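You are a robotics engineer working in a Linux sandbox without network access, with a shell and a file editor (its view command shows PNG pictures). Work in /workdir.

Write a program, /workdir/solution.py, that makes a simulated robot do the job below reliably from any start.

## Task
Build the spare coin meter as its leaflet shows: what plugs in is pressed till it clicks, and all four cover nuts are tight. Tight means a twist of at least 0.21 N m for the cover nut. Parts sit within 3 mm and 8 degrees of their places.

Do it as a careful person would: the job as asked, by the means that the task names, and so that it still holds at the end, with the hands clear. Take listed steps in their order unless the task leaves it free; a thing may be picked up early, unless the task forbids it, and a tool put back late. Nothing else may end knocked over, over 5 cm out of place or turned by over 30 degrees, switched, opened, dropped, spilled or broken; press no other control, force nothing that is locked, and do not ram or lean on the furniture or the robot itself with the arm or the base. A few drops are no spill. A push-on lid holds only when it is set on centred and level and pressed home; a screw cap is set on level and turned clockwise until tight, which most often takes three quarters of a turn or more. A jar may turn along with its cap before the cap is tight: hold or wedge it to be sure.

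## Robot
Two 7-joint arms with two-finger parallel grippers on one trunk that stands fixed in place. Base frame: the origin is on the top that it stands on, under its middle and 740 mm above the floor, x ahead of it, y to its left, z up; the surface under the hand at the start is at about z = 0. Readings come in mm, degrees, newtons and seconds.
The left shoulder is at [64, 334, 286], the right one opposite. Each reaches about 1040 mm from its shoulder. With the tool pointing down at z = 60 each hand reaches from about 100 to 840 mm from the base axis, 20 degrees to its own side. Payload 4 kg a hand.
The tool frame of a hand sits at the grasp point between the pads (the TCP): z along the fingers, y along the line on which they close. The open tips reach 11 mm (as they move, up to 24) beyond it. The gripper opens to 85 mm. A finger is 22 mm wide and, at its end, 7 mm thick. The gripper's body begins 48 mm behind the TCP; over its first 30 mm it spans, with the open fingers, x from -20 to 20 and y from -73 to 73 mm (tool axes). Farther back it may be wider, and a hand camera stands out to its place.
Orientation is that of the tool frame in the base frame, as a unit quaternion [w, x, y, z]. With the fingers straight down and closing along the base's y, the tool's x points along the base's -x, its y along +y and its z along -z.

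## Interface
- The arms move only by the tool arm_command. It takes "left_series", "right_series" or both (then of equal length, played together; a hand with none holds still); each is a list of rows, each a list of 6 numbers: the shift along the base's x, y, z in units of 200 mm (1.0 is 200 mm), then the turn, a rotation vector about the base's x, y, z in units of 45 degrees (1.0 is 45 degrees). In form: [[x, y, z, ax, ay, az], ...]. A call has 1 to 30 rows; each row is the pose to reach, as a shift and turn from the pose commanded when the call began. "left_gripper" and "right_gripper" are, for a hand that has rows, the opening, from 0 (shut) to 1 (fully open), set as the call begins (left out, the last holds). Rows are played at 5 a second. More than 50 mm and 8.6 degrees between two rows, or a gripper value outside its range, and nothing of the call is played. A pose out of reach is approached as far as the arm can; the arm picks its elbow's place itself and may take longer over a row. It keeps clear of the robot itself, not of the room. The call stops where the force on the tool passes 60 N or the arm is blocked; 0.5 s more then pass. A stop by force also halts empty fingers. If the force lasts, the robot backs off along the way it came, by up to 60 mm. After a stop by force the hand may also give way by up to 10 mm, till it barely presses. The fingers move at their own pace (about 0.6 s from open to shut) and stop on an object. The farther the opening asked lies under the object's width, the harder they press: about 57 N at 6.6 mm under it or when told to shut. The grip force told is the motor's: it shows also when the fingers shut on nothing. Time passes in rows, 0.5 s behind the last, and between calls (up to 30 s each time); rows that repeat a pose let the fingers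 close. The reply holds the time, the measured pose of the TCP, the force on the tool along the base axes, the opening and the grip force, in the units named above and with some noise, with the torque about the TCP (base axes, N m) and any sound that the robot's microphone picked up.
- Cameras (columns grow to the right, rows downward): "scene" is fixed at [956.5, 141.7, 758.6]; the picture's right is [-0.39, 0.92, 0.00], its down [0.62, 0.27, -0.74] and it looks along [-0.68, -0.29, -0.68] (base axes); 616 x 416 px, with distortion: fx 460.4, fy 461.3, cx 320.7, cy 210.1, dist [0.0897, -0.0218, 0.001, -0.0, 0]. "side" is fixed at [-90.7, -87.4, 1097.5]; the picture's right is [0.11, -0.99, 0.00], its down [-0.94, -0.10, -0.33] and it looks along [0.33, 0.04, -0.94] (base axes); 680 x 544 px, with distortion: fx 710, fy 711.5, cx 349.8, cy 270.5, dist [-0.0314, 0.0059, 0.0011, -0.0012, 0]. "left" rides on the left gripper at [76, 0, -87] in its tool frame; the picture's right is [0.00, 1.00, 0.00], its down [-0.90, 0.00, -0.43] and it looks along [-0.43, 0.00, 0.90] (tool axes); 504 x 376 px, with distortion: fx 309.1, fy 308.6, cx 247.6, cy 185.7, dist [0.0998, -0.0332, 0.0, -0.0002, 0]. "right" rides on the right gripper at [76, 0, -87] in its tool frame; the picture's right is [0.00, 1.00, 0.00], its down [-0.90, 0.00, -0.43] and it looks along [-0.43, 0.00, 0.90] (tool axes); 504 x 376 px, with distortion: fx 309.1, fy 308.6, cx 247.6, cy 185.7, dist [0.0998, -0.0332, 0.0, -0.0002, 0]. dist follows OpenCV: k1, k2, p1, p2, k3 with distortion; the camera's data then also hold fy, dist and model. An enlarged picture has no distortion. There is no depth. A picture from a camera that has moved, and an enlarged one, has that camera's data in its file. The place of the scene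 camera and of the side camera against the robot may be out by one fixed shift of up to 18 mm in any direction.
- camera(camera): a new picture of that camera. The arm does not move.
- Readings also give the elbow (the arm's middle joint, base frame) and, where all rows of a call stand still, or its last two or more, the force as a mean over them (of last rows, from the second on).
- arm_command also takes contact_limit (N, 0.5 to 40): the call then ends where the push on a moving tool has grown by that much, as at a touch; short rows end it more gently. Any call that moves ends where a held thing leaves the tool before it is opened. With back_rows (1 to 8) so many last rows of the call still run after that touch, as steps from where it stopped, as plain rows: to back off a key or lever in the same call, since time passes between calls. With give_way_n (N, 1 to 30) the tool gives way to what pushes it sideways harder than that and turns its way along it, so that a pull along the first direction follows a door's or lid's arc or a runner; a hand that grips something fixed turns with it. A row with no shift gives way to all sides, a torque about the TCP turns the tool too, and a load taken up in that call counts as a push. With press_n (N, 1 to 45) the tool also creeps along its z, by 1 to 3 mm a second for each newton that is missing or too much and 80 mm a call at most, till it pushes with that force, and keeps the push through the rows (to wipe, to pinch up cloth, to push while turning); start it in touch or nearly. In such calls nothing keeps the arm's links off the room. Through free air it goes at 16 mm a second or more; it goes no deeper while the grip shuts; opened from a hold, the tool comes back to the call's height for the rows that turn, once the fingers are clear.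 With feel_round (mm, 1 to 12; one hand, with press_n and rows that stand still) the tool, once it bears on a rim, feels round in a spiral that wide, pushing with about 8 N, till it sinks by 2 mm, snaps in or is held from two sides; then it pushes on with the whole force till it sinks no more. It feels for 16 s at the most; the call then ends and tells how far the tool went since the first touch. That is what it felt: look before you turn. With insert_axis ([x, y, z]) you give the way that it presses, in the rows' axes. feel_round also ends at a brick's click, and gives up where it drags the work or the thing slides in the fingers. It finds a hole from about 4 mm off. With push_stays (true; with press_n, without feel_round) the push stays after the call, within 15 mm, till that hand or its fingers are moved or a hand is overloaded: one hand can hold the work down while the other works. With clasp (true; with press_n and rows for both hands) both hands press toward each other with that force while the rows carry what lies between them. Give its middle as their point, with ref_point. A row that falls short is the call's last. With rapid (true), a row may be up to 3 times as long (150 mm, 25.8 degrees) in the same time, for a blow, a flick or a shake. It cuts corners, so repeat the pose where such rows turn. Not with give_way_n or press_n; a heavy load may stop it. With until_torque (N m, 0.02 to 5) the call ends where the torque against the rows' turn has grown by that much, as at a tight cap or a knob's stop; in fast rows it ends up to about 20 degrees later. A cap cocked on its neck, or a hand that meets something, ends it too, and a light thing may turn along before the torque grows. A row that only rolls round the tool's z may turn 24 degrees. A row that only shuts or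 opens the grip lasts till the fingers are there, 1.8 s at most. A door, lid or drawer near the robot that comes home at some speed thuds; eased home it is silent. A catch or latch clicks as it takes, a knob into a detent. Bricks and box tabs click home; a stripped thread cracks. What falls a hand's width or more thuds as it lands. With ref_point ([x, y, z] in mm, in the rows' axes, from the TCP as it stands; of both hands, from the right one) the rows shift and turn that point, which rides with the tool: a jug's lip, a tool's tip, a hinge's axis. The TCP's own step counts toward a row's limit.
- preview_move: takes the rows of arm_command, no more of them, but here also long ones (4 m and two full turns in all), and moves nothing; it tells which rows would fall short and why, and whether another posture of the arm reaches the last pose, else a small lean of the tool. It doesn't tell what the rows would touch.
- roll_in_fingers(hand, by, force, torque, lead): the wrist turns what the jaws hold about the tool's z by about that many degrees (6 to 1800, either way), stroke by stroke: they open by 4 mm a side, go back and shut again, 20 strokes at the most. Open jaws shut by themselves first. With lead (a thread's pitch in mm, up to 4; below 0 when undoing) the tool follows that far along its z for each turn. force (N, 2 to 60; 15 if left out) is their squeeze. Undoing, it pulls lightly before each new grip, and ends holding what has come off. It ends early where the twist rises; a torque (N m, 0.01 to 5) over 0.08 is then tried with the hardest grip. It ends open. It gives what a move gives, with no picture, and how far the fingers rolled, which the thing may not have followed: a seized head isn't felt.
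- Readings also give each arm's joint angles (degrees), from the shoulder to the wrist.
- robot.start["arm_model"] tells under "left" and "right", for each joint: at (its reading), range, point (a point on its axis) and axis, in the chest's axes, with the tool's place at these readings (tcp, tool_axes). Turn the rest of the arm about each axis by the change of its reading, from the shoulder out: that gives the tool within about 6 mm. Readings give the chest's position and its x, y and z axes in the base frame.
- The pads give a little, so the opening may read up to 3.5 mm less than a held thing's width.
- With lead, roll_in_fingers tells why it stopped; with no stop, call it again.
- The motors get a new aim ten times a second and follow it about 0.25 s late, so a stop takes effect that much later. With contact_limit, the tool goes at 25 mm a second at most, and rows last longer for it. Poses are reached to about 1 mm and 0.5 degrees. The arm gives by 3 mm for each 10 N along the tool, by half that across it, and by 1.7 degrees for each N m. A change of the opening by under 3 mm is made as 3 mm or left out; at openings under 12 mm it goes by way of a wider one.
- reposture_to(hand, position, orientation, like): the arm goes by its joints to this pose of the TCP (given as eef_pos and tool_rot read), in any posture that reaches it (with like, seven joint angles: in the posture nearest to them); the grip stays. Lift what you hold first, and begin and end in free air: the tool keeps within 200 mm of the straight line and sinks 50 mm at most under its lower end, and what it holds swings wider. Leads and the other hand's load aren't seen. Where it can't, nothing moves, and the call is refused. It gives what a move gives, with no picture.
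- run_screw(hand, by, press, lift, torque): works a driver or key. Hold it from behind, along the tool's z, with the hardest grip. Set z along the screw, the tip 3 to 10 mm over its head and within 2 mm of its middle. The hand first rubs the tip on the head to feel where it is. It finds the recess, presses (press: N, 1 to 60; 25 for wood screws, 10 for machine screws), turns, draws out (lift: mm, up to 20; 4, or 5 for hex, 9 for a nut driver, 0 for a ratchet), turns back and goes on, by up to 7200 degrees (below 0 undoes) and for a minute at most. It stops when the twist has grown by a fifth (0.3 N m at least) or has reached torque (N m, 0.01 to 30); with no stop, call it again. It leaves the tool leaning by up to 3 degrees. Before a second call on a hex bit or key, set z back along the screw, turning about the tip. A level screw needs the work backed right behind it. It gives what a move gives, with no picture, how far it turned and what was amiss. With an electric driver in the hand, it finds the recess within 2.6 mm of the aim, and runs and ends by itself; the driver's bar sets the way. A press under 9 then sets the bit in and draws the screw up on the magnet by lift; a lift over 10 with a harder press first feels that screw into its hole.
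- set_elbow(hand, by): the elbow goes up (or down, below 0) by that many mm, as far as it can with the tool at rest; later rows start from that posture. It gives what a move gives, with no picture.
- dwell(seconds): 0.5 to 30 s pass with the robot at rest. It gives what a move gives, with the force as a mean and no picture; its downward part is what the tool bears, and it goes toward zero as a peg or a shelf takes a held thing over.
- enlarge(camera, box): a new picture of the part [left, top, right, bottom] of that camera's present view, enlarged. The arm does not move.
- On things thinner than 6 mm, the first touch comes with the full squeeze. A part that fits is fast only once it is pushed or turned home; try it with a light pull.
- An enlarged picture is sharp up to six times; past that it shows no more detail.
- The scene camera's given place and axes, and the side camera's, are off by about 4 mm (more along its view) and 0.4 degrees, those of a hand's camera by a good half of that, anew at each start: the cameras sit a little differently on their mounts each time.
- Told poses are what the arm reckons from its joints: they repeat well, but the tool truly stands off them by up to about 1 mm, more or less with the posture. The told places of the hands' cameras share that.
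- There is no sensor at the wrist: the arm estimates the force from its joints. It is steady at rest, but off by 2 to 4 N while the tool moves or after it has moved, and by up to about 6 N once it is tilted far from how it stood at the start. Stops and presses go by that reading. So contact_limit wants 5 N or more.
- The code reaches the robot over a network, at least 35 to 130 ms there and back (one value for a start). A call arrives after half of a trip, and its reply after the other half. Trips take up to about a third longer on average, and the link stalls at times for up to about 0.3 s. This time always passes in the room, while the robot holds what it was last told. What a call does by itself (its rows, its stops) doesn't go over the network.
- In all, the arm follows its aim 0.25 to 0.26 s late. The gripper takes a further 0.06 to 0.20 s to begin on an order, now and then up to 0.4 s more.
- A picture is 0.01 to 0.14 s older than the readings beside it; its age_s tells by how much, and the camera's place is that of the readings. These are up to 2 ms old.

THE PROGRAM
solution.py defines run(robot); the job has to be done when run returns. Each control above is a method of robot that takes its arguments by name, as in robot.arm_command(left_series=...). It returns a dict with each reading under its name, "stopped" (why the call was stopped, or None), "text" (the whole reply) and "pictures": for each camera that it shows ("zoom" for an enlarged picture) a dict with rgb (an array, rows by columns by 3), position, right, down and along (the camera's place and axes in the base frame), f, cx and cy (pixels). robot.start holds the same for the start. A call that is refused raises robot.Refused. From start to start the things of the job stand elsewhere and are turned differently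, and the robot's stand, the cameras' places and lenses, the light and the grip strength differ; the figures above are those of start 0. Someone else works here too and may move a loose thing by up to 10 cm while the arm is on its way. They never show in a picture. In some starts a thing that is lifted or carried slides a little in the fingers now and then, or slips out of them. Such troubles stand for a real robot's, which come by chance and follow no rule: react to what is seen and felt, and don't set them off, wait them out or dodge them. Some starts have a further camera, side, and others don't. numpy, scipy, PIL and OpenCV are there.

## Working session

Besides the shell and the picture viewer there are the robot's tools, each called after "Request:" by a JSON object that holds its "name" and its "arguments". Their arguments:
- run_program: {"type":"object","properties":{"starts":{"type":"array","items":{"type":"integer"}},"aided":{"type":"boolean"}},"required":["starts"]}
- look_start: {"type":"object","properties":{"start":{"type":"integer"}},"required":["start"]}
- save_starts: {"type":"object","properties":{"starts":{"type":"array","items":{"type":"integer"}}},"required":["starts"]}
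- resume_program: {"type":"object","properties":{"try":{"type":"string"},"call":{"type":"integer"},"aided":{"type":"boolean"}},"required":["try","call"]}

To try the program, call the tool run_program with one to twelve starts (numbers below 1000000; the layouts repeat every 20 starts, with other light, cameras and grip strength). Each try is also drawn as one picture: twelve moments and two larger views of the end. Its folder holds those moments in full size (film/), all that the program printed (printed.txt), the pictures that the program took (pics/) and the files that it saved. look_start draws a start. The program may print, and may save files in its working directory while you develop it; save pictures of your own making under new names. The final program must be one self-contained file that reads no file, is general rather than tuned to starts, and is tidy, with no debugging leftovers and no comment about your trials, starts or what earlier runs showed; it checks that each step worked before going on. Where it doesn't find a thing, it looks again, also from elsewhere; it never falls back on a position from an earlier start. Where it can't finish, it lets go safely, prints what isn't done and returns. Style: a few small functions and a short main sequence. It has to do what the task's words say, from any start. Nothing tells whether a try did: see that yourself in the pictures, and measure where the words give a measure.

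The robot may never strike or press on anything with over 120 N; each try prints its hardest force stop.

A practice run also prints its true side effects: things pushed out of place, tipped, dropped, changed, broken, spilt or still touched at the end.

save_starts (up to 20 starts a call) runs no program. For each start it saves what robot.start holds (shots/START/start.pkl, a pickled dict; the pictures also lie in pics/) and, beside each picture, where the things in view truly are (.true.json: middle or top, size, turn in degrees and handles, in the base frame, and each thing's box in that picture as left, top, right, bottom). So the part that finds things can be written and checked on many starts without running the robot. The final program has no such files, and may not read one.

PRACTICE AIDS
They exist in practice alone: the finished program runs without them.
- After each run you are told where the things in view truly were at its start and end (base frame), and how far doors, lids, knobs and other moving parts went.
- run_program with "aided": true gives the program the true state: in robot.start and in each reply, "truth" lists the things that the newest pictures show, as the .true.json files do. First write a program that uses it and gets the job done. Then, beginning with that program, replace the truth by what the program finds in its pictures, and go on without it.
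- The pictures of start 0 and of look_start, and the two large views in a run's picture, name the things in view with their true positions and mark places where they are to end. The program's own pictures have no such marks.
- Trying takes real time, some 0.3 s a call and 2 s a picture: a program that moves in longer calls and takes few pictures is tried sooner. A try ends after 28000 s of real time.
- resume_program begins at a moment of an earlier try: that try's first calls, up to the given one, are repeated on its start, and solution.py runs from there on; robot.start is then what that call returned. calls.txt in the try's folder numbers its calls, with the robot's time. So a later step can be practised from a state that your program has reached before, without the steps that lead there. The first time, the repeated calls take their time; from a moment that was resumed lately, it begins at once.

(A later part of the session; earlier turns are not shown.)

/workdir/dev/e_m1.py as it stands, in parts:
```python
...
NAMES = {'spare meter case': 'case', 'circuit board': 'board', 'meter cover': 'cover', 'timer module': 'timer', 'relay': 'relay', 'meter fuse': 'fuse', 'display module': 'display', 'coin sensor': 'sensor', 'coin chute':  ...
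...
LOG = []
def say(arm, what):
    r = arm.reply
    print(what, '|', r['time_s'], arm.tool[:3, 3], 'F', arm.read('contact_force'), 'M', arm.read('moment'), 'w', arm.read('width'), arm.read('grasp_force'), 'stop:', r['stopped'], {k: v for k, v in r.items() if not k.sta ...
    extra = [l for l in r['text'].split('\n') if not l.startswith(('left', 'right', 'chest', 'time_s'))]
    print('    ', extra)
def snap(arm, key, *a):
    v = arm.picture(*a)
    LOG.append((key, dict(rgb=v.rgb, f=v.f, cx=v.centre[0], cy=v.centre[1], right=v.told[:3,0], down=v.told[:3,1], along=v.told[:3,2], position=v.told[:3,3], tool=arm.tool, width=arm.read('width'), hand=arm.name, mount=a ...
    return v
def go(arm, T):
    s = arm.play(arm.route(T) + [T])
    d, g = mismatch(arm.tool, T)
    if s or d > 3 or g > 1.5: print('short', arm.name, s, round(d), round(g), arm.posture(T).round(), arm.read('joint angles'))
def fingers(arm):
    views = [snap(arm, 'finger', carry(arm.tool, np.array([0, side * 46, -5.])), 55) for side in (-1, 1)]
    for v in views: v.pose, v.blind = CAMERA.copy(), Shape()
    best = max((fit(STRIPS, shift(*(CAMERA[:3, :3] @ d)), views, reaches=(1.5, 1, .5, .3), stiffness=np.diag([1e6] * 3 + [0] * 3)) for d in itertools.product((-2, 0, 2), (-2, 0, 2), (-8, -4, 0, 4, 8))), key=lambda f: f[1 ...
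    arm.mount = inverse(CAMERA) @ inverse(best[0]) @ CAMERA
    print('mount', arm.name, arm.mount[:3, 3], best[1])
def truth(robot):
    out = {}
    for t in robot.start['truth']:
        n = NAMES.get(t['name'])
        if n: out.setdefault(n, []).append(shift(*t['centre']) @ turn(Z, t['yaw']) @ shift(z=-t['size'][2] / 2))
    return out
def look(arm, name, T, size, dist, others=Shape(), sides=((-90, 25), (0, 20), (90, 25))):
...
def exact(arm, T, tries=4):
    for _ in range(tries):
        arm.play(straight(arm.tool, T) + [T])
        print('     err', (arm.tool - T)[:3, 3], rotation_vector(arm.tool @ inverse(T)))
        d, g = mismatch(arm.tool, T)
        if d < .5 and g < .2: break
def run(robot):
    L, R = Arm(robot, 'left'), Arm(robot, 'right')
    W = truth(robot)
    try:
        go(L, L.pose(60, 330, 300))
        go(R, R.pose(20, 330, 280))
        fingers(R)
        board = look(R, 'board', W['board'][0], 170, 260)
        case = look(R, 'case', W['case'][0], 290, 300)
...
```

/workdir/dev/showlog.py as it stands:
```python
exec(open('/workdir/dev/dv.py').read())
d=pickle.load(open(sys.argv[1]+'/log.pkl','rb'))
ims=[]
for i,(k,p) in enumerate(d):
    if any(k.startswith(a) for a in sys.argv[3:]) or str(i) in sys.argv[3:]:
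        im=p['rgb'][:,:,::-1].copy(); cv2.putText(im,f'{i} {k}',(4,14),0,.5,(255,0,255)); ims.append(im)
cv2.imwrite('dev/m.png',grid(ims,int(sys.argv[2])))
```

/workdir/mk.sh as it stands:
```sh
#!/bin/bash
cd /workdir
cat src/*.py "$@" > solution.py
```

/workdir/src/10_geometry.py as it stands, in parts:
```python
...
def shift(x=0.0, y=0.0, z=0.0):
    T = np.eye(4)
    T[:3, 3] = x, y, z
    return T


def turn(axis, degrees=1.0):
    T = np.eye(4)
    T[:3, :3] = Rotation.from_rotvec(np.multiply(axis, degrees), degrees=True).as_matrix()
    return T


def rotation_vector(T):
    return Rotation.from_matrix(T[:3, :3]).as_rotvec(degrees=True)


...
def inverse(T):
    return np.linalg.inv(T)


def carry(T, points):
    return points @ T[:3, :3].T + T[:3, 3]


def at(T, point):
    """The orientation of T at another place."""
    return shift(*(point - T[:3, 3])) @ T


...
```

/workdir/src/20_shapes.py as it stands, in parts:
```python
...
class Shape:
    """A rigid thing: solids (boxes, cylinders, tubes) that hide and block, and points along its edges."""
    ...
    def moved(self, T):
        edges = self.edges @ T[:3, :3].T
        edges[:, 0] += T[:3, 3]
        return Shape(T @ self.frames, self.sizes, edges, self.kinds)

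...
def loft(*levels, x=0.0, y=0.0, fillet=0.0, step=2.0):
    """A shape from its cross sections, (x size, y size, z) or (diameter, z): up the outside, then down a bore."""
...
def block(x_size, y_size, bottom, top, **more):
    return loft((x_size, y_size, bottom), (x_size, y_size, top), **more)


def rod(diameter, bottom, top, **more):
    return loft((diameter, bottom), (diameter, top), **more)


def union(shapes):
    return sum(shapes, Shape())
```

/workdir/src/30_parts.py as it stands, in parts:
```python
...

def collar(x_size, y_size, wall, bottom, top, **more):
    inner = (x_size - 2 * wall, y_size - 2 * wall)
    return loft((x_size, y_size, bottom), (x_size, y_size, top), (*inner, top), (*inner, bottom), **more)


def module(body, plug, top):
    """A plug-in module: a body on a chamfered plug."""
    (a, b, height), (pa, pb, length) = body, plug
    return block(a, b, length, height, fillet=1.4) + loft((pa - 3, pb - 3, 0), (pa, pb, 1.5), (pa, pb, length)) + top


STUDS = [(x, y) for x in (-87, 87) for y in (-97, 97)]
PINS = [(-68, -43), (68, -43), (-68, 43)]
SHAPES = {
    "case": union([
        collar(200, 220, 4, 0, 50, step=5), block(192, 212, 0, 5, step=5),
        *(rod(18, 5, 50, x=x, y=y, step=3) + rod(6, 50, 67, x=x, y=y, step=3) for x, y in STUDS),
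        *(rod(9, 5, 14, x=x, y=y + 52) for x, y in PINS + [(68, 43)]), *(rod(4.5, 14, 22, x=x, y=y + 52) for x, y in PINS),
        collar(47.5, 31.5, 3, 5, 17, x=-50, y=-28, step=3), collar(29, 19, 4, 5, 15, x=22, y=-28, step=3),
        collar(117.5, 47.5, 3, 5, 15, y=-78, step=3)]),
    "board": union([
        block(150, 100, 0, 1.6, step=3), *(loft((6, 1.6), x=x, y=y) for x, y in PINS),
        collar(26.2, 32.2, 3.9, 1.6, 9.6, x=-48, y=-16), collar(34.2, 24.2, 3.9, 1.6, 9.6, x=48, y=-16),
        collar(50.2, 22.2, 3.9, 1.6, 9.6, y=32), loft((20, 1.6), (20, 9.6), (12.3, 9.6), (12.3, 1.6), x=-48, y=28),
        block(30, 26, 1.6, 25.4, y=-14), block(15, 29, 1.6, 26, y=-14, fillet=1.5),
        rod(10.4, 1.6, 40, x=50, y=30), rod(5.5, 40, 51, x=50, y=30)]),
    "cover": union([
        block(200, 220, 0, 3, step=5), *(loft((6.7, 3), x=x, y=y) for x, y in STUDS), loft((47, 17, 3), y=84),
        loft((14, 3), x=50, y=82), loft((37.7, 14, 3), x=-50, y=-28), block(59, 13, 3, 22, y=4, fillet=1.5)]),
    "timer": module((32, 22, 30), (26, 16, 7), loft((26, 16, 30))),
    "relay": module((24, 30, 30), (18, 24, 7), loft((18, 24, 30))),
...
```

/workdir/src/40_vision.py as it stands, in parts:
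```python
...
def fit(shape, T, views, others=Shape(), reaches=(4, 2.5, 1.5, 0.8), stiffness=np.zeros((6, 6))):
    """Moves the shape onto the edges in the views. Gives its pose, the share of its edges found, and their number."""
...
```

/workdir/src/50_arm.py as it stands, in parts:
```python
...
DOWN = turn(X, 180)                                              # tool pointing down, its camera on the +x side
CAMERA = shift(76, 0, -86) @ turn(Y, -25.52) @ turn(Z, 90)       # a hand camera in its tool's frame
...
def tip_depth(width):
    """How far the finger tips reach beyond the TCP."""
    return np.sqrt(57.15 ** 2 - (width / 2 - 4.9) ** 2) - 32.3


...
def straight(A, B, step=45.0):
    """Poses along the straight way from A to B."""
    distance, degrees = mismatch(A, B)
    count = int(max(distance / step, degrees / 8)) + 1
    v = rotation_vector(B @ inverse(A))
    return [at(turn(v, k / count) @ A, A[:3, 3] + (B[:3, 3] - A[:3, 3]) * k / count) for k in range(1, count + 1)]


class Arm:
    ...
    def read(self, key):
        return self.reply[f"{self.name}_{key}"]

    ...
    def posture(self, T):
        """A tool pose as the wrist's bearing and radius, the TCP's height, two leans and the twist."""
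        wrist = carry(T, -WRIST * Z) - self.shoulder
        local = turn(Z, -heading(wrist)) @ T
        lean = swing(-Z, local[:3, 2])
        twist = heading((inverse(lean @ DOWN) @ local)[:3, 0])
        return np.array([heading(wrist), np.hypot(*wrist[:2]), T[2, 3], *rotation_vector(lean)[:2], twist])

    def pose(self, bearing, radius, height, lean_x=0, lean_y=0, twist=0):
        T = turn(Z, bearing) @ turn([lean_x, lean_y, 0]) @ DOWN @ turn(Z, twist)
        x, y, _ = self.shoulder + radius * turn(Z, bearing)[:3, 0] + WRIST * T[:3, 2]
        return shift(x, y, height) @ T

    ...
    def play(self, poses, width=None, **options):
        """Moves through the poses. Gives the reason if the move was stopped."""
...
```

View /workdir/dev/m.png

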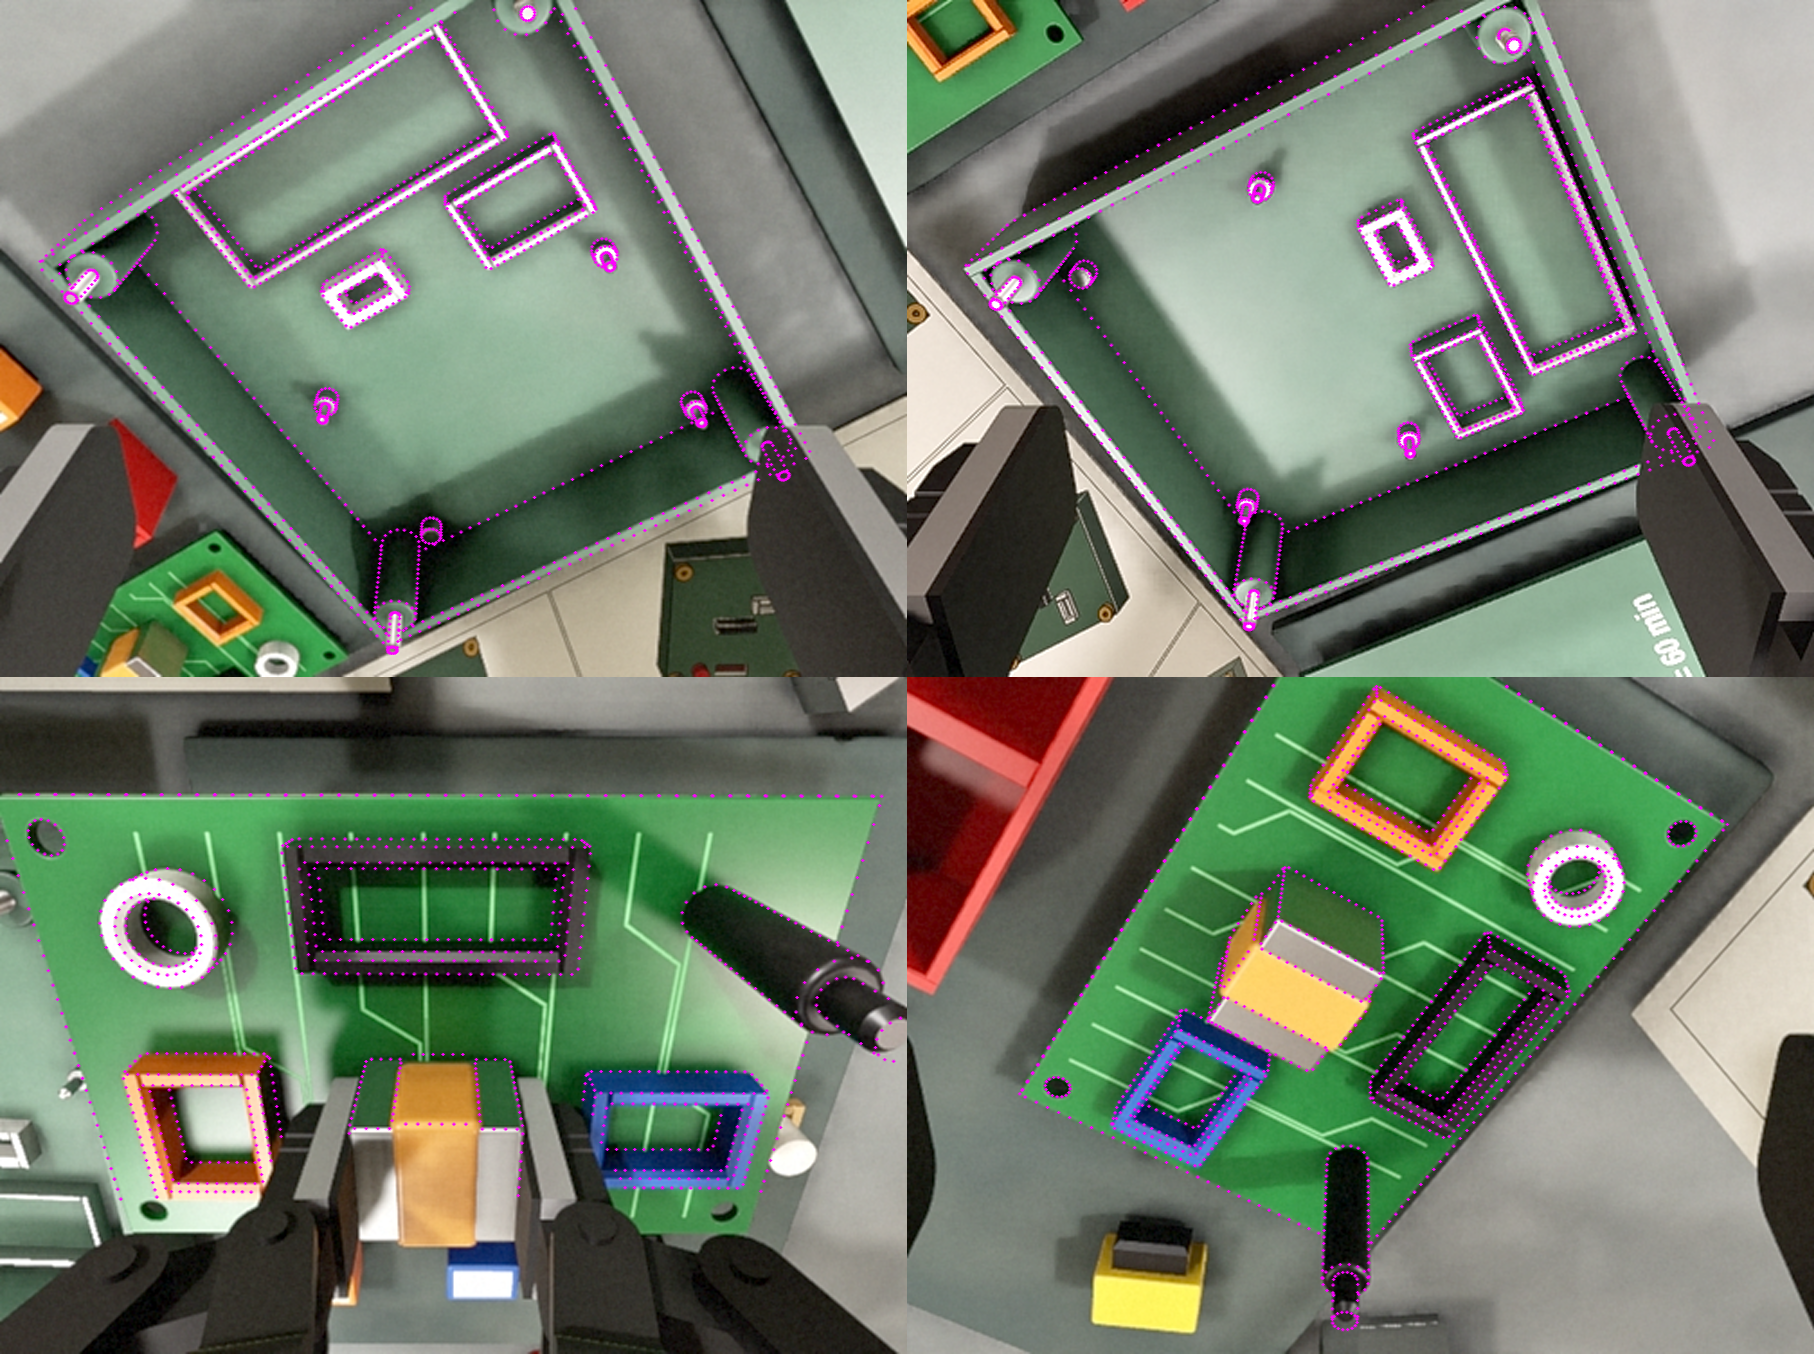

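```bash
cd /workdir && python3 - <<'E'
s=open('src/30_parts.py').read()
a=s.index('def collar'); b=s.index('def module')
s=s[:a]+'''def collar(x_size, y_size, wall, bottom, top, chamfer=0, **more):
    a, b = x_size - 2 * wall, y_size - 2 * wall
    mouth = [(a + 2 * chamfer, b + 2 * chamfer, top)] * (chamfer > 0) + [(a, b, top - chamfer)]
    return loft((x_size, y_size, bottom), (x_size, y_size, top), *mouth, (a, b, bottom), **more)


'''+s[b:]
a=s.index('    "case"'); b=s.index('    "timer"')
s=s[:a]+'''    "case": union([
        loft((200, 220, 0), (200, 220, 49), (191.8, 211.8, 49), (191.8, 211.8, 5), step=5), Shape(shift(z=2.5), (98, 108, 2.5, 0, 0, 0)),
        *(rod(18, 5, 48.7, x=x, y=y, step=3) + rod(5.5, 48.7, 66.7, x=x, y=y, step=3) for x, y in STUDS),
        *(rod(9.2, 5, 13, x=x, y=y + 52) for x, y in PINS + [(68, 43)]), *(rod(4, 13, 22, x=x, y=y + 52) for x, y in PINS),
        collar(48, 32, 3, 5, 16.8, x=-50, y=-28, step=3), collar(29.3, 19.3, 4.5, 5, 14.7, x=22, y=-28, step=3),
        collar(118.3, 48, 3.1, 5, 14.7, y=-77.9, step=3)]),
    "board": union([
        block(150, 100, 0, 1.6, step=3), *(loft((6.2, 1.6), x=x, y=y) for x, y in PINS),
        collar(26, 32, 3.75, 1.6, 9.7, 1.2, x=-48, y=-16), collar(34, 24, 3.75, 1.6, 9.7, 1.2, x=48, y=-16),
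        collar(50, 22, 3.75, 1.6, 9.7, 1.2, y=32), loft((20, 1.6), (20, 9.7), (14.7, 9.7), (12.4, 8.5), (12.4, 1.6), x=-48, y=28),
        block(30, 26, 1.6, 25.4, y=-14, fillet=0.6), block(15, 29, 1.6, 26.2, y=-14, fillet=1.5),
        rod(10.5, 1.6, 40, x=50, y=30), rod(5.5, 40, 51, x=50, y=30)]),
    "cover": union([
        block(200, 220, 0, 3, step=5), *(loft((7, 3), x=x, y=y) for x, y in STUDS), loft((47.2, 17.2, 3), y=84),
        loft((14.3, 3), x=50, y=82), loft((38, 14.2, 3), x=-50, y=-28), block(59, 13, 3, 21.7, y=4, fillet=1.5)]),
'''+s[b:]
open('src/30_parts.py','w').write(s)
s=open('dev/e_m1.py').read()
open('dev/e_lib.py','w').write(s[:s.index('def run(robot)')].replace("""    extra = [l for l in r['text'].split('\\n') if not l.startswith(('left', 'right', 'chest', 'time_s'))]
    print('    ', extra)
""","").replace("'stop:', r['stopped'], {k: v for k, v in r.items() if not k.startswith(('left', 'right', 'chest')) and k not in ('time_s', 'stopped', 'text', 'pictures', 'truth')})","[l[:330] for l in r['text'].split('\\n') if not l.startswith(('left_', 'right_', 'chest', 'time_s'))])"))
E
cat > dev/e_m2.py <<'E'
def top(arm, T, ways, x, y, tipz, w):
    return min((shift(x, y, tipz + tip_depth(w)) @ turn(Z, a) @ DOWN for a in ways), key=lambda G: max(abs(arm.posture(t @ G)[5]) for t in T))
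def pick(arm, name, T, G, w, size):
    go(arm, shift(z=90) @ T @ G)
    arm.play(straight(arm.tool, shift(z=25) @ T @ G) + [shift(z=25) @ T @ G], w + 16)
    arm.play(straight(arm.tool, T @ G, 5), contact_limit=15); say(arm, 'down')
    arm.play([arm.tool], 0); say(arm, 'shut')
    arm.play(straight(arm.tool, shift(z=110) @ arm.tool, 15)); say(arm, 'lift')
    v = snap(arm, 'held' + name, carry(arm.tool @ inverse(G), SHAPES[name].edges[:, 0].mean(0)), size)
    tool = v.told @ inverse(CAMERA)
    F, share, n = fit(SHAPES[name], tool @ inverse(G), [v], reaches=(2, 1.5, 1, .7, .5), stiffness=np.diag([20, 20, 20, 3, 3, 3.]))
    H = inverse(F) @ tool
    print('held', name, (inverse(G) @ H)[:3, 3], rotation_vector(inverse(G) @ H), round(share, 2), n)
    return H, shift(*(arm.tool - tool)[:3, 3])
def put(arm, name, seat, H, off, w, gap, **how):
    P = off @ seat @ H
    go(arm, shift(z=90) @ P)
    exact(arm, shift(z=gap) @ P, 2)
    snap(arm, 'over' + name)
    arm.play([arm.tool] * 12, **how); say(arm, 'press'); print('     off', (arm.tool - P)[:3, 3])
    snap(arm, 'in' + name)
def leave(arm, w):
    arm.play([arm.tool], w + 10); say(arm, 'open')
    arm.play(straight(arm.tool, shift(z=90) @ arm.tool, 15))
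def run(robot):
    L, R = Arm(robot, 'left'), Arm(robot, 'right')
    W = truth(robot); tilt = {NAMES[t['name']]: t['tilt'] for t in robot.start['truth']}
    one = tilt['sensor'] == 0
    near = ((-80, 30), (80, 30))
    try:
        go(L, L.pose(60, 330, 300))
        go(R, R.pose(20, 330, 280))
        fingers(R)
        board = look(R, 'board', W['board'][0], 170, 260, sides=near)
        case = look(R, 'case', W['case'][0], 290, 300)
        seat = case @ shift(0, 52, 14)
        G = top(R, (board, seat), (90, -90), 0, -14, 6, 30)
        H, off = pick(R, 'board', board, G, 30, 400)
        put(R, 'board', seat, H, off, 30, 12, press_n=20); leave(R, 30)
        board = look(R, 'board', seat, 170, 260, SHAPES['case'].moved(case), sides=near)
        print('board in case', (inverse(case) @ board)[:3, 3])
        for name, seat, ways, w, tipz, gap, force in (
                ('timer', board @ shift(48, -16, 2.6), (0, 180), 22, 14, 10, 45), ('relay', board @ shift(-48, -16, 2.6), (90, -90), 24, 14, 10, 25),
                ('fuse', board @ shift(-48, 28, 2.6), (0, 90, 180, -90), 18, 12, 10, 35), ('sensor', case @ shift(22, -28, 5.7), (0, 180), 16, 14, 12, 35),
                ('chute', case @ shift(-50, -28, 5), (0, 180), 24, 20, 15, 20), ('token box', case @ shift(0, -78, 5), (90, -90), 6, 22, 13, 20)):
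            if tilt[name]: continue
            R.play([R.tool], 85)
            T = look(R, name, W[name][0], 150 if name == 'token box' else 80, 240, sides=near)
            G = top(R, (T, seat), ways, 0, 0, tipz, w)
            H, off = pick(R, name, T, G, w, 130 if name == 'token box' else 60)
            put(R, name, seat, H, off, w, gap, press_n=force, **({} if one else dict(feel_round=3)))
            leave(R, w)
        R.play([R.tool], 85)
        look(R, 'case', case, 290, 300)
        go(R, R.pose(-50, 330, 300))
        go(L, L.pose(0, 330, 280)); fingers(L)
        cover = look(L, 'cover', W['cover'][0], 290, 330)
        case = look(L, 'case', case, 290, 300, SHAPES['board'].moved(board))
        seat = case @ shift(z=49)
        G = top(L, (cover, seat), (0, 180), 0, 4, 6, 13)
        H, off = pick(L, 'cover', cover, G, 13, 400)
        put(L, 'cover', seat, H, off, 13, 22, press_n=15); leave(L, 13)
        L.play([L.tool], 85)
        cover = look(L, 'cover', seat, 290, 330)
        print('cover in case', (inverse(case) @ cover)[:3, 3])
        T = max(W['nut'], key=lambda T: T[0, 3])
        T = look(L, 'nut', T, 70, 240, sides=near)
        seat = case @ shift(87, -97, 52)
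        T = at(turn(Z, L.posture(T @ DOWN)[0]), T[:3, 3]); seat = at(turn(Z, L.posture(seat @ DOWN)[0]), seat[:3, 3])
        G = top(L, (T, seat), (0,), 0, 0, 3, 27)
        H, off = pick(L, 'nut', T, G, 27, 60)
        put(L, 'nut', seat, H, off, 27, 18, press_n=8, **({} if one else dict(feel_round=3)))
        for k in range(3):
            L.reply = robot.roll_in_fingers(hand='left', by=1800, torque=0.3, lead=1.0); say(L, 'roll')
            print('     off', (L.tool - off @ seat @ H)[:3, 3], L.read('joint angles'))
            snap(L, 'rolled', seat[:3, 3], 70)
    finally:
        pickle.dump(LOG, open('log.pkl', 'wb'))
E
./mk.sh dev/e_lib.py dev/e_m2.py && python3 -c "import solution"
```

```text
(no output)
```

Request:
{"name": "run_program", "arguments": {"starts": [1,3], "aided": true}}

```text
start 1: the program ran to its end; ended at 268 s after 193 calls; force stops 0; side effects: meter case is still touched; picture: runs/012_start1/film.png
truly, at the start (base frame, mm): spare meter case middle [315.0, 107.0, 34.0], turned -92.0 degrees; circuit board middle [399.0, -126.0, 43.0], turned -90.0 degrees; coin chute middle [417.0, -260.0, 28.0], turned -94.0 degrees; token box middle [300.0, -106.0, 29.0], turned -90.0 degrees; meter cover middle [353.0, 360.0, 32.0], turned -90.0 degrees; relay middle [235.0, -73.0, 24.0], turned -90.0 degrees; timer module middle [235.0, -143.0, 24.0], turned -90.0 degrees; display module middle [161.0, -277.0, 20.0], turned -136.0 degrees; meter fuse middle [345.0, -262.0, 18.0], turned -46.0 degrees; coin sensor middle [300.0, -212.0, 23.0], turned -90.0 degrees; cover nut middle [208.0, 384.0, 16.0], turned -103.0 degrees; cover nut middle [39.0, 411.0, 7.0], turned 64.0 degrees; cover nut middle [212.0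, 320.0, 16.0], turned 177.0 degrees; cover nut middle [193.0, 270.0, 16.0], turned -90.0 degrees; start button cap middle [115.0, -110.0, 8.0], turned 69.0 degrees; coin mouthpiece middle [173.0, -167.0, 18.0], turned 83.0 degrees
truly, at the end (base frame, mm): spare meter case middle [315.0, 108.0, 34.0], turned -92.0 degrees; circuit board middle [368.0, 106.0, 40.0], turned -92.0 degrees; coin chute middle [288.0, 159.0, 25.0], turned -91.0 degrees; token box middle [237.0, 110.0, 26.0], turned -92.0 degrees; meter cover middle [314.0, 107.0, 63.0], turned -92.0 degrees; relay middle [353.0, 154.0, 38.0], turned -92.0 degrees; timer module middle [350.0, 59.0, 33.0], turned -92.0 degrees; display module middle [161.0, -277.0, 20.0], turned -136.0 degrees; meter fuse middle [343.0, -263.0, 18.0], turned -135.0 degrees; coin sensor middle [286.0, 86.0, 21.0], turned -91.0 degrees; cover nut middle [208.0, 384.0, 16.0], turned -103.0 degrees; cover nut middle [39.0, 411.0, 7.0], turned 64.0 degrees; cover nut middle [212.0, 320.0, 16.0], turned 177.0 degrees; cover nut middle [193.0, 270.0, 16.0], turned -90.0 degrees; start button cap middle [115.0, -110.0, 8.0], turned 69.0 degrees; coin mouthpiece middle [173.0, -167.0, 18.0], turned 83.0 degrees
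s allow a turn about the tool's z of: [200.0, -300.0]"]
     off [ 0.91 -0.15  9.27]
open | 228.1 [317.6 107.9  89.4] F [-0.5, 0.9, -0.4] M [-0.01, 0.06, 0.12] w 23.5 0.0 ["left joints allow a turn about the tool's z of: [200.0, -300.0]"]
cover [315.48 107.45  51.78] [  1.06   0.38 -91.9 ] moved [ 2.62 -0.69  2.38] 0.81 1366
     single [-0.14 -0.2   0.3 ] [ 0.13  0.   -0.03] 0.82
     single [-0.1   0.01 -0.14] [ 0.03  0.02 -0.01] 0.82
     single [ 0.09  0.01 -0.17] [-0.23  0.06  0.07] 0.78
cover in case [ 0.62  2.64 51.38]
nut [211.93 320.99   8.6 ] [  2.84   0.4  177.05] moved [-0.07  0.99 -0.4 ] 0.58 170
     single [ 0.37 -2.4   3.82] [ 0.12 -1.48  0.03] 0.63
     single [0.69 1.81 2.87] [ 0.47 -1.25 -0.03] 0.75
short left None 96 16 [ -3. 152. 126.  -0.  -0.  -1.] [-119.4, 10.7, -65.7, 145.1, -3.4, 40.0, 55.3]
down | 247.3 [174.6 408.5 135.6] F [-1.3, 0.5, -1.4] M [-0.15, -0.12, 0.07] w 43.3 0.0 ['left hand out of reach, approached as far as the arm can: row 1 (row 1: joint 4 at its end (1 is at the shoulder); short by 5.0 mm and 0.0 degrees)', "left joints allow a turn about the tool's z of: [110.0, -200.0]"]
shut | 248.5 [174.7 408.5 135.5] F [-1.1, 0.5, -1.1] M [-0.13, -0.09, 0.06] w 0.0 38.6 ["left joints allow a turn about the tool's z of: [110.0, -200.0]"]
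lift | 251.0 [174.2 408.8 245.9] F [0.8, -0.4, -1.7] M [0.0, -0.05, -0.15] w 0.0 37.3 ["left joints allow a turn about the tool's z of: [100.0, -260.0]"]
held nut [-0.  0. -0.] [ 0.  0. -0.] 0.0 29
     err [-0.43  0.65  0.36] [0.02 0.26 0.22]
     err [-0.03 -0.65 -0.24] [-0.13  0.22  0.22]
press | 261.7 [214.1  23.1  90.8] F [0.3, 2.0, 6.1] M [-0.04, 0.02, 0.02] w 0.0 37.4 ["left joints allow a turn about the tool's z of: [250.0, -230.0]"]
     off [ 0.67 -0.25 11.66]
roll | 263.9 [214.1  23.1  90.8] F [0.5, 0.9, 0.3] M [-0.04, 0.03, 0.02] w 0.0 37.5 ['fingers rolled: 0.0', 'strokes: 0', 'stopped: the jaws are shut, and hold nothing']
     off [ 0.67 -0.25 11.66] [29.4, 33.8, -46.7, 122.0, 38.6, 40.1, -39.0]
roll | 266.0 [214.1  23.1  90.8] F [0.7, 0.8, 0.1] M [-0.05, 0.02, 0.02] w 0.0 37.6 ['fingers rolled: 0.0', 'strokes: 0', 'stopped: the jaws are shut, and hold nothing']
     off [ 0.67 -0.25 11.66] [29.4, 33.8, -46.7, 122.0, 38.6, 40.1, -39.0]
roll | 268.2 [214.1  23.1  90.8] F [0.6, 1.0, 0.1] M [-0.08, 0.03, 0.03] w 0.0 37.9 ['fingers rolled: 0.0', 'strokes: 0', 'stopped: the jaws are shut, and hold nothing']
     off [ 0.67 -0.25 11.66] [29.4, 33.8, -46.7, 122.0, 38.6, 40.1, -39.0]

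start 3: the program ran to its end; ended at 281 s after 175 calls; force stops 0; side effects: meter case is still touched; picture: runs/012_start3/film.png
truly, at the start (base frame, mm): spare meter case middle [382.0, 146.0, 34.0], turned -93.0 degrees; circuit board middle [461.0, -78.0, 43.0], turned -90.0 degrees; coin chute middle [553.0, -205.0, 12.0], turned -53.0 degrees; token box middle [362.0, -58.0, 29.0], turned -90.0 degrees; meter cover middle [403.0, 410.0, 32.0], turned -90.0 degrees; relay middle [297.0, -25.0, 24.0], turned -90.0 degrees; timer module middle [297.0, -95.0, 24.0], turned -90.0 degrees; display module middle [299.0, -155.0, 20.0], turned -86.0 degrees; meter fuse middle [365.0, -220.0, 23.0], turned -90.0 degrees; coin sensor middle [468.0, -192.0, 17.0], turned 24.0 degrees; cover nut middle [110.0, 402.0, 7.0], turned 14.0 degrees; cover nut middle [285.0, 558.0, 7.0], turned 123.0 degrees; cover nut middle [232.0, 390.0, 16.0], turned -172.0 degrees; cover nut middle [201.0, 331.0, 11.0], turned 39.0 degrees; start button cap middle [182.0, -136.0, 8.0], turned 47.0 degrees; coin mouthpiece middle [214.0, -228.0, 18.0], turned 99.0 degrees
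truly, at the end (base frame, mm): spare meter case middle [383.0, 146.0, 34.0], turned -93.0 degrees; circuit board middle [434.0, 143.0, 40.0], turned -93.0 degrees; coin chute middle [553.0, -205.0, 12.0], turned -53.0 degrees; token box middle [305.0, 150.0, 26.0], turned -93.0 degrees; meter cover middle [383.0, 144.0, 63.0], turned -93.0 degrees; relay middle [421.0, 192.0, 38.0], turned -93.0 degrees; timer module middle [416.0, 96.0, 33.0], turned -93.0 degrees; display module middle [299.0, -155.0, 20.0], turned -86.0 degrees; meter fuse middle [465.0, 190.0, 32.0], turned -94.0 degrees; coin sensor middle [468.0, -192.0, 17.0], turned 24.0 degrees; cover nut middle [110.0, 402.0, 7.0], turned 14.0 degrees; cover nut middle [307.0, 282.0, 13.0], turned -38.0 degrees; cover nut middle [232.0, 390.0, 16.0], turned -172.0 degrees; cover nut middle [201.0, 331.0, 11.0], turned 38.0 degrees; start button cap middle [182.0, -136.0, 8.0], turned 47.0 degrees; coin mouthpiece middle [214.0, -228.0, 18.0], turned 99.0 degrees
z of: [180.0, -300.0]"]
     off [ 0.87 -0.48  3.31]
open | 228.5 [387.2 145.5  82.9] F [0.4, 0.4, 1.5] M [-0.21, 0.14, 0.14] w 23.5 0.1 ["left joints allow a turn about the tool's z of: [180.0, -300.0]"]
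cover [383.31 145.24  52.19] [  0.96   0.41 -92.57] moved [ 0.65 -1.07  3.28] 0.81 1475
     single [-0.06  0.34 -0.3 ] [ 0.16 -0.03  0.01] 0.79
     single [ 0.08 -0.24  0.3 ] [ 0.01 -0.14 -0.01] 0.82
     single [ 0.01 -0.19 -0.38] [-0.15  0.02  0.04] 0.81
cover in case [ 1.04  0.69 52.28]
nut [284.54 558.39  -0.43] [  0.36   1.47 122.6 ] moved [-0.46  0.39 -0.43] 0.67 173
     single [ 1.34 -0.75  2.67] [ 0.69  0.05 -0.13] 0.69
     single [-0.59  1.09  1.9 ] [ 0.55 -0.4   0.05] 0.72
down | 247.8 [284.9 559.2  26.7] F [-1.9, 2.5, 2.5] M [-0.42, -0.2, 0.07] w 42.7 0.0 ["left joints allow a turn about the tool's z of: [250.0, -250.0]"]
shut | 249.5 [284.8 559.2  26.7] F [-2.3, 2.5, 2.7] M [-0.42, -0.25, 0.1] w 26.9 52.2 ["left joints allow a turn about the tool's z of: [250.0, -250.0]"]
lift | 251.7 [285.5 559.2 137.4] F [-1.2, 0.9, -2.3] M [-0.17, -0.24, 0.05] w 26.9 52.2 ["left joints allow a turn about the tool's z of: [260.0, -260.0]"]
held nut [-0.12  0.09  0.01] [0.   0.01 0.  ] 0.49 79
short left stopped in row 9 (left hand): the held thing left the tool; the commanded pose is now the measured one 194 33 [-50. 347. 169.   0.  -0.  -0.] [-23.5, 25.3, -53.9, 118.1, 27.2, 49.7, -29.1]
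     err [-0.62 -0.51  0.36] [ 0.31  0.12 -0.2 ]
     err [0.18 0.69 0.16] [-0.14 -0.3   0.41]
press | 274.5 [280.7  67.   90.9] F [-3.0, -2.0, 5.7] M [-0.57, -0.1, -0.08] w 0.0 37.7 ["left joints allow a turn about the tool's z of: [250.0, -250.0]", 'the left tool went since the first touch: [-1.9, 2.2, -0.1]']
     off [-1.12  3.39 11.86]
roll | 276.6 [279.9  68.6  90.8] F [-1.7, 1.7, -2.1] M [-0.36, -0.2, 0.03] w 0.0 37.5 ['fingers rolled: 0.0', 'strokes: 0', 'stopped: the jaws are shut, and hold nothing']
     off [-1.92  4.99 11.76] [13.6, 35.0, -50.3, 122.5, 41.9, 41.1, -42.4]
roll | 278.8 [279.9  68.6  90.8] F [-1.4, 1.6, -2.2] M [-0.36, -0.17, 0.03] w 0.0 38.4 ['fingers rolled: 0.0', 'strokes: 0', 'stopped: the jaws are shut, and hold nothing']
     off [-1.92  4.99 11.76] [13.6, 35.0, -50.3, 122.5, 41.9, 41.1, -42.4]
roll | 281.0 [279.9  68.6  90.8] F [-1.5, 1.5, -2.2] M [-0.36, -0.19, 0.04] w 0.0 37.7 ['fingers rolled: 0.0', 'strokes: 0', 'stopped: the jaws are shut, and hold nothing']
     off [-1.92  4.99 11.76] [13.6, 35.0, -50.3, 122.5, 41.9, 41.1, -42.4]
```

```bash
cd /workdir && for s in 1 3; do echo == $s; grep -v -e single -e '^down' -e '^lift' -e '^open' -e ' err ' runs/012_start$s/printed.txt | sed -e 's/"\(right\|left\) joints allow[^"]*"//' | cut -c1-260 | head -50; done; python3 dev/showlog.py runs/012_start3 4 heldt heldr heldf heldc over inr int inf inc
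```

```text
== 1
mount right [-2.4  -0.79 -2.38] 0.8324944804326966
board [ 398.63 -124.96   17.22] [  0.02   0.16 -89.85] moved [-0.37  1.04 -0.28] 0.72 2522
case [313.73 108.35  -0.56] [ -0.07   0.06 -91.41] moved [-1.27  1.35 -1.06] 0.65 3938
shut | 29.8 [ 385.2 -124.9   47.6] F [0.1, 1.6, 0.4] M [-0.12, -0.07, 0.06] w 30.0 47.4 []
held board [-0.68  0.24 -0.7 ] [-0.03  0.07 -0.16] 0.67 1049
press | 39.3 [353.1 107.2  44.5] F [-3.9, -6.0, 18.2] M [0.23, 0.27, -0.05] w 30.0 47.5 []
     off [1.12 0.58 0.65]
board [366.33 107.24  14.27] [ -0.03   0.06 -91.4 ] moved [0.6  0.16 0.91] 0.64 2309
board in case [-0.18 52.59 14.91]
timer [ 234.24 -141.9     8.06] [ -0.29   0.05 -89.6 ] moved [-0.76  1.1  -0.94] 0.77 294
shut | 61.5 [ 234.7 -141.8   46.5] F [-0.2, 0.9, 2.1] M [-0.16, -0.22, 0.01] w 22.1 47.9 []
held timer [0.72 0.13 0.41] [ 0.01 -0.03  0.  ] 0.63 92
press | 71.0 [350.1  60.8  55. ] F [-5.0, -8.6, 47.0] M [-0.47, 0.19, -0.06] w 22.1 48.1 [, 'heard: snap']
     off [ 0.25  0.88 -0.1 ]
relay [234.41 -71.93   7.78] [ -0.22   0.26 -89.86] moved [-0.59  1.07 -1.22] 0.83 294
shut | 87.0 [234.3 -71.6  45.9] F [1.8, 0.9, 0.3] M [-0.21, 0.04, -0.05] w 23.9 47.3 []
held relay [-0.52  0.21 -0.23] [0.01 0.03 0.  ] 0.55 94
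press | 96.4 [352.  155.4  59.8] F [-4.1, -5.3, 23.9] M [-0.39, 0.12, -0.07] w 23.9 47.6 []
     off [-0.03  0.77  4.03]
sensor [ 299.45 -210.4     8.52] [  0.63   1.16 -89.66] moved [-0.55  1.6  -0.48] 0.72 263
shut | 114.7 [ 299.6 -211.3   48.1] F [0.5, 0.8, 2.6] M [-0.1, -0.1, 0.03] w 16.4 47.9 []
held sensor [0.   0.46 0.  ] [ 0.04 -0.   -0.  ] 0.52 89
press | 124.7 [286.3  87.3  45.9] F [-2.6, -7.7, 36.2] M [-0.21, 0.02, 0.02] w 16.0 48.1 [, 'heard: snap']
     off [0.57 0.87 2.36]
chute [ 416.08 -259.07    8.43] [ -1.06   3.12 -93.77] moved [-0.92  0.93 -0.57] 0.28 610
shut | 142.0 [ 418.8 -259.8   53.8] F [1.8, 1.9, -0.8] M [-0.26, 0.07, 0.04] w 24.4 47.0 []
held chute [ 0.13 -0.36  0.  ] [-0.03  0.01 -0.01] 0.38 191
press | 151.8 [288.2 159.4  50.6] F [-0.2, -3.4, 17.7] M [0.05, 0.17, 0.08] w 23.9 47.5 []
     off [1.22 0.55 1.57]
token box [ 299.5  -104.8     7.73] [ -0.06   0.08 -89.79] moved [-0.5   1.2  -1.27] 0.67 1080
shut | 168.0 [ 300.2 -104.8   55.1] F [-0.5, 1.4, 2.9] M [-0.22, -0.06, 0.04] w 6.1 46.2 []
held token box [-0.61  0.26 -0.28] [-0.04  0.15  0.07] 0.6 319
press | 177.5 [236.7 110.6  52.1] F [-1.1, -6.8, 21.0] M [0.02, 0.34, 0.15] w 6.1 46.2 []
     off [0.72 1.14 0.38]
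case [313.6  108.42  -0.51] [ -0.18   0.04 -91.44] moved [-0.13  0.07  0.05] 0.47 3964
mount left [-0.44  1.56  2.17] 0.8362795378238566
cover [353.51 361.48  21.07] [  0.25   0.06 -89.97] moved [0.51 1.48 0.07] 0.89 1465
case [312.9  108.11   0.4 ] [  0.02  -0.07 -91.63] moved [-0.83 -0.24  0.96] 0.32 3604
shut | 217.2 [357.  361.2  51.3] F [-0.4, 0.6, 0.8] M [0.1, 0.13, 0.1] w 14.1 47.6 []
held cover [-0.56  0.31 -0.18] [ 0.06 -0.01 -0.1 ] 0.54 157
press | 226.7 [317.4 107.8  89.4] F [-1.8, 1.5, 9.7] M [0.38, 0.14, 0.18] w 14.1 48.0 []
     off [ 0.91 -0.15  9.27]
cover [315.48 107.45  51.78] [  1.06   0.38 -91.9 ] moved [ 2.62 -0.69  2.38] 0.81 1366
cover in case [ 0.62  2.64 51.38]
nut [211.93 320.99   8.6 ] [  2.84   0.4  177.05] moved [-0.07  0.99 -0.4 ] 0.58 170
short left None 96 16 [ -3. 152. 126.  -0.  -0.  -1.] [-119.4, 10.7, -65.7, 145.1, -3.4, 40.0, 55.3]
shut | 248.5 [174.7 408.5 135.5] F [-1.1, 0.5, -1.1] M [-0.13, -0.09, 0.06] w 0.0 38.6 []
held nut [-0.  0. -0.] [ 0.  0. -0.] 0.0 29
press | 261.7 [214.1  23.1  90.8] F [0.3, 2.0, 6.1] M [-0.04, 0.02, 0.02] w 0.0 37.4 []
     off [ 0.67 -0.25 11.66]
== 3
mount right [ 1.79 -1.36  8.15] 0.8387399217532693
board [459.78 -77.27  17.43] [ -0.05  -0.01 -90.  ] moved [-1.22  0.73 -0.07] 0.7 2519
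case [381.17 146.15  -0.54] [ -0.13  -0.14 -92.75] moved [-0.83  0.15 -1.04] 0.66 3942
shut | 29.8 [446.2 -76.8  48. ] F [-0.1, -0.8, 3.5] M [-0.35, 0.1, -0.03] w 30.0 51.6 []
held board [-0.57  0.02 -0.83] [-0.1  -0.    0.05] 0.68 1066
press | 39.8 [420.  144.4  44.6] F [-5.4, -4.8, 17.3] M [0.26, -0.19, 0.51] w 30.0 51.7 []
     off [0.88 0.61 0.69]
board [433.86 144.15  14.19] [ -0.06  -0.08 -92.78] moved [0.75 0.46 0.71] 0.62 2317
board in case [-0.49 52.73 14.71]
timer [295.69 -94.77   8.8 ] [ -0.61   0.29 -89.79] moved [-1.31  0.23 -0.2 ] 0.75 294
shut | 61.6 [295.8 -95.3  47.7] F [-0.8, 0.1, -0.1] M [-0.02, -0.17, 0.1] w 22.1 52.2 []
held timer [-0.49  0.13 -0.29] [ 0.01  0.03 -0.  ] 0.52 98
press | 79.6 [415.1  95.1  58.5] F [0.0, 0.5, -1.9] M [-0.1, -0.13, 0.03] w 22.1 51.9 [, 'the right tool went since the first touch: [-1.1, -1.9, -6.5]', 'heard: snap', 'stopped in row 12 (right hand): it sank and bears again, or is held from two sides; the co
     off [-1.14 -1.08  2.84]
relay [295.88 -24.72   8.31] [ -0.22   0.12 -90.37] moved [-1.12  0.28 -0.69] 0.83 303
shut | 94.8 [295.7 -24.8  46.9] F [0.1, -0.4, 0.1] M [-0.03, -0.07, 0.07] w 24.0 51.9 []
held relay [-0.67 -0.04 -0.32] [-0.    0.04 -0.  ] 0.52 99
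press | 109.2 [416.5 192.7  60.9] F [0.1, 0.8, -0.7] M [-0.24, -0.06, 0.01] w 24.0 51.3 [, 'the right tool went since the first touch: [-3.3, 0.3, 0.0]', 'stopped in row 12 (right hand): it sank and bears again, or is held from two sides; the commanded pose is
     off [-3.67  0.37  5.55]
fuse [ 363.78 -219.16    7.27] [ -0.02   1.75 -89.11] moved [-1.22  0.84 -2.23] 0.6 124
shut | 126.1 [ 364.2 -218.9   44.5] F [-1.0, -0.2, 0.8] M [0.02, -0.33, 0.15] w 18.0 51.7 []
held fuse [-0.15 -0.34 -0.08] [-0.02  0.    0.  ] 0.3 64
press | 137.6 [463.4 189.9  52.8] F [-0.6, 0.5, 1.2] M [-0.31, -0.03, 0.12] w 18.0 51.8 [, 'the right tool went since the first touch: [-1.9, -1.7, -7.5]', 'heard: snap', 'stopped in row 12 (right hand): it sank and bears again, or is held from two sides; the 
     off [-1.31 -0.6  -0.58]
token box [360.95 -56.9    7.73] [ -0.04   0.   -90.06] moved [-1.05  1.1  -1.27] 0.56 1081
shut | 153.2 [360.7 -56.7  54.7] F [-1.0, 0.8, 0.2] M [-0.27, -0.14, 0.04] w 6.0 50.3 []
held token box [-1.    0.11 -0.23] [ 0.02  0.18 -0.03] 0.57 314
press | 177.6 [303.2 149.8  51.7] F [-0.9, -5.8, 7.0] M [-0.03, -0.06, 0.57] w 6.0 50.0 [, 'the right tool went since the first touch: [-0.3, 0.0, -0.3]']
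     off [0.31 0.54 0.41]
case [381.1  146.17  -0.31] [ -0.22  -0.07 -92.79] moved [-0.07  0.03  0.23] 0.53 3933
mount left [ 0.24 -0.77 -2.24] 0.8169959009596006
cover [402.54 411.04  21.08] [ -0.03   0.12 -89.85] moved [-0.46  1.04  0.08] 0.89 1489
case [382.57 146.28  -0.09] [ -0.11   0.05 -92.63] moved [1.4  0.13 0.45] 0.55 3558
shut | 217.4 [407.4 411.3  51.3] F [-0.7, 2.7, 1.7] M [-0.77, -0.14, -0.25] w 13.9 51.6 []
held cover [-0.61  0.3  -0.27] [-0.06  0.01 -0.08] 0.57 161
press | 227.0 [387.4 145.6  82.9] F [-1.2, 0.8, 10.1] M [0.28, -0.36, 0.05] w 13.9 52.0 []
     off [ 0.87 -0.48  3.31]
cover [383.31 145.24  52.19] [  0.96   0.41 -92.57] moved [ 0.65 -1.07  3.28] 0.81 1475
cover in case [ 1.04  0.69 52.28]
nut [284.54 558.39  -0.43] [  0.36   1.47 122.6 ] moved [-0.46  0.39 -0.43] 0.67 173
shut | 249.5 [284.8 559.2  26.7] F [-2.3, 2.5, 2.7] M [-0.42, -0.25, 0.1] w 26.9 52.2 []
held nut [-0.12  0.09  0.01] [0.   0.01 0.  ] 0.49 79
short left stopped in row 9 (left hand): the held thing left the tool; the commanded pose is now the measured one 194 33 [-50. 347. 169.   0.  -0.  -0.] [-23.5, 25.3, -53.9, 118.1, 27.2, 49.7, -29.1]
press | 274.5 [280.7  67.   90.9] F [-3.0, -2.0, 5.7] M [-0.57, -0.1, -0.08] w 0.0 37.7 [, 'the left tool went since the first touch: [-1.9, 2.2, -0.1]']
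     off [-1.12  3.39 11.86]
roll | 276.6 [279.9  68.6  90.8] F [-1.7, 1.7, -2.1] M [-0.36, -0.2, 0.03] w 0.0 37.5 ['fingers rolled: 0.0', 'strokes: 0', 'stopped: the jaws are shut, and hold nothing']
     off [-1.92  4.99 11.76] [13.6, 35.0, -50.3, 122.5, 41.9, 41.1, -42.4]
roll | 278.8 [279.9  68.6  90.8] F [-1.4, 1.6, -2.2] M [-0.36, -0.17, 0.03] w 0.0 38.4 ['fingers rolled: 0.0', 'strokes: 0', 'stopped: the jaws are shut, and hold nothing']
     off [-1.92  4.99 11.76] [13.6, 35.0, -50.3, 122.5, 41.9, 41.1, -42.4]
roll | 281.0 [279.9  68.6  90.8] F [-1.5, 1.5, -2.2] M [-0.36, -0.19, 0.04] w 0.0 37.7 ['fingers rolled: 0.0', 'strokes: 0', 'stopped: the jaws are shut, and hold nothing']
```

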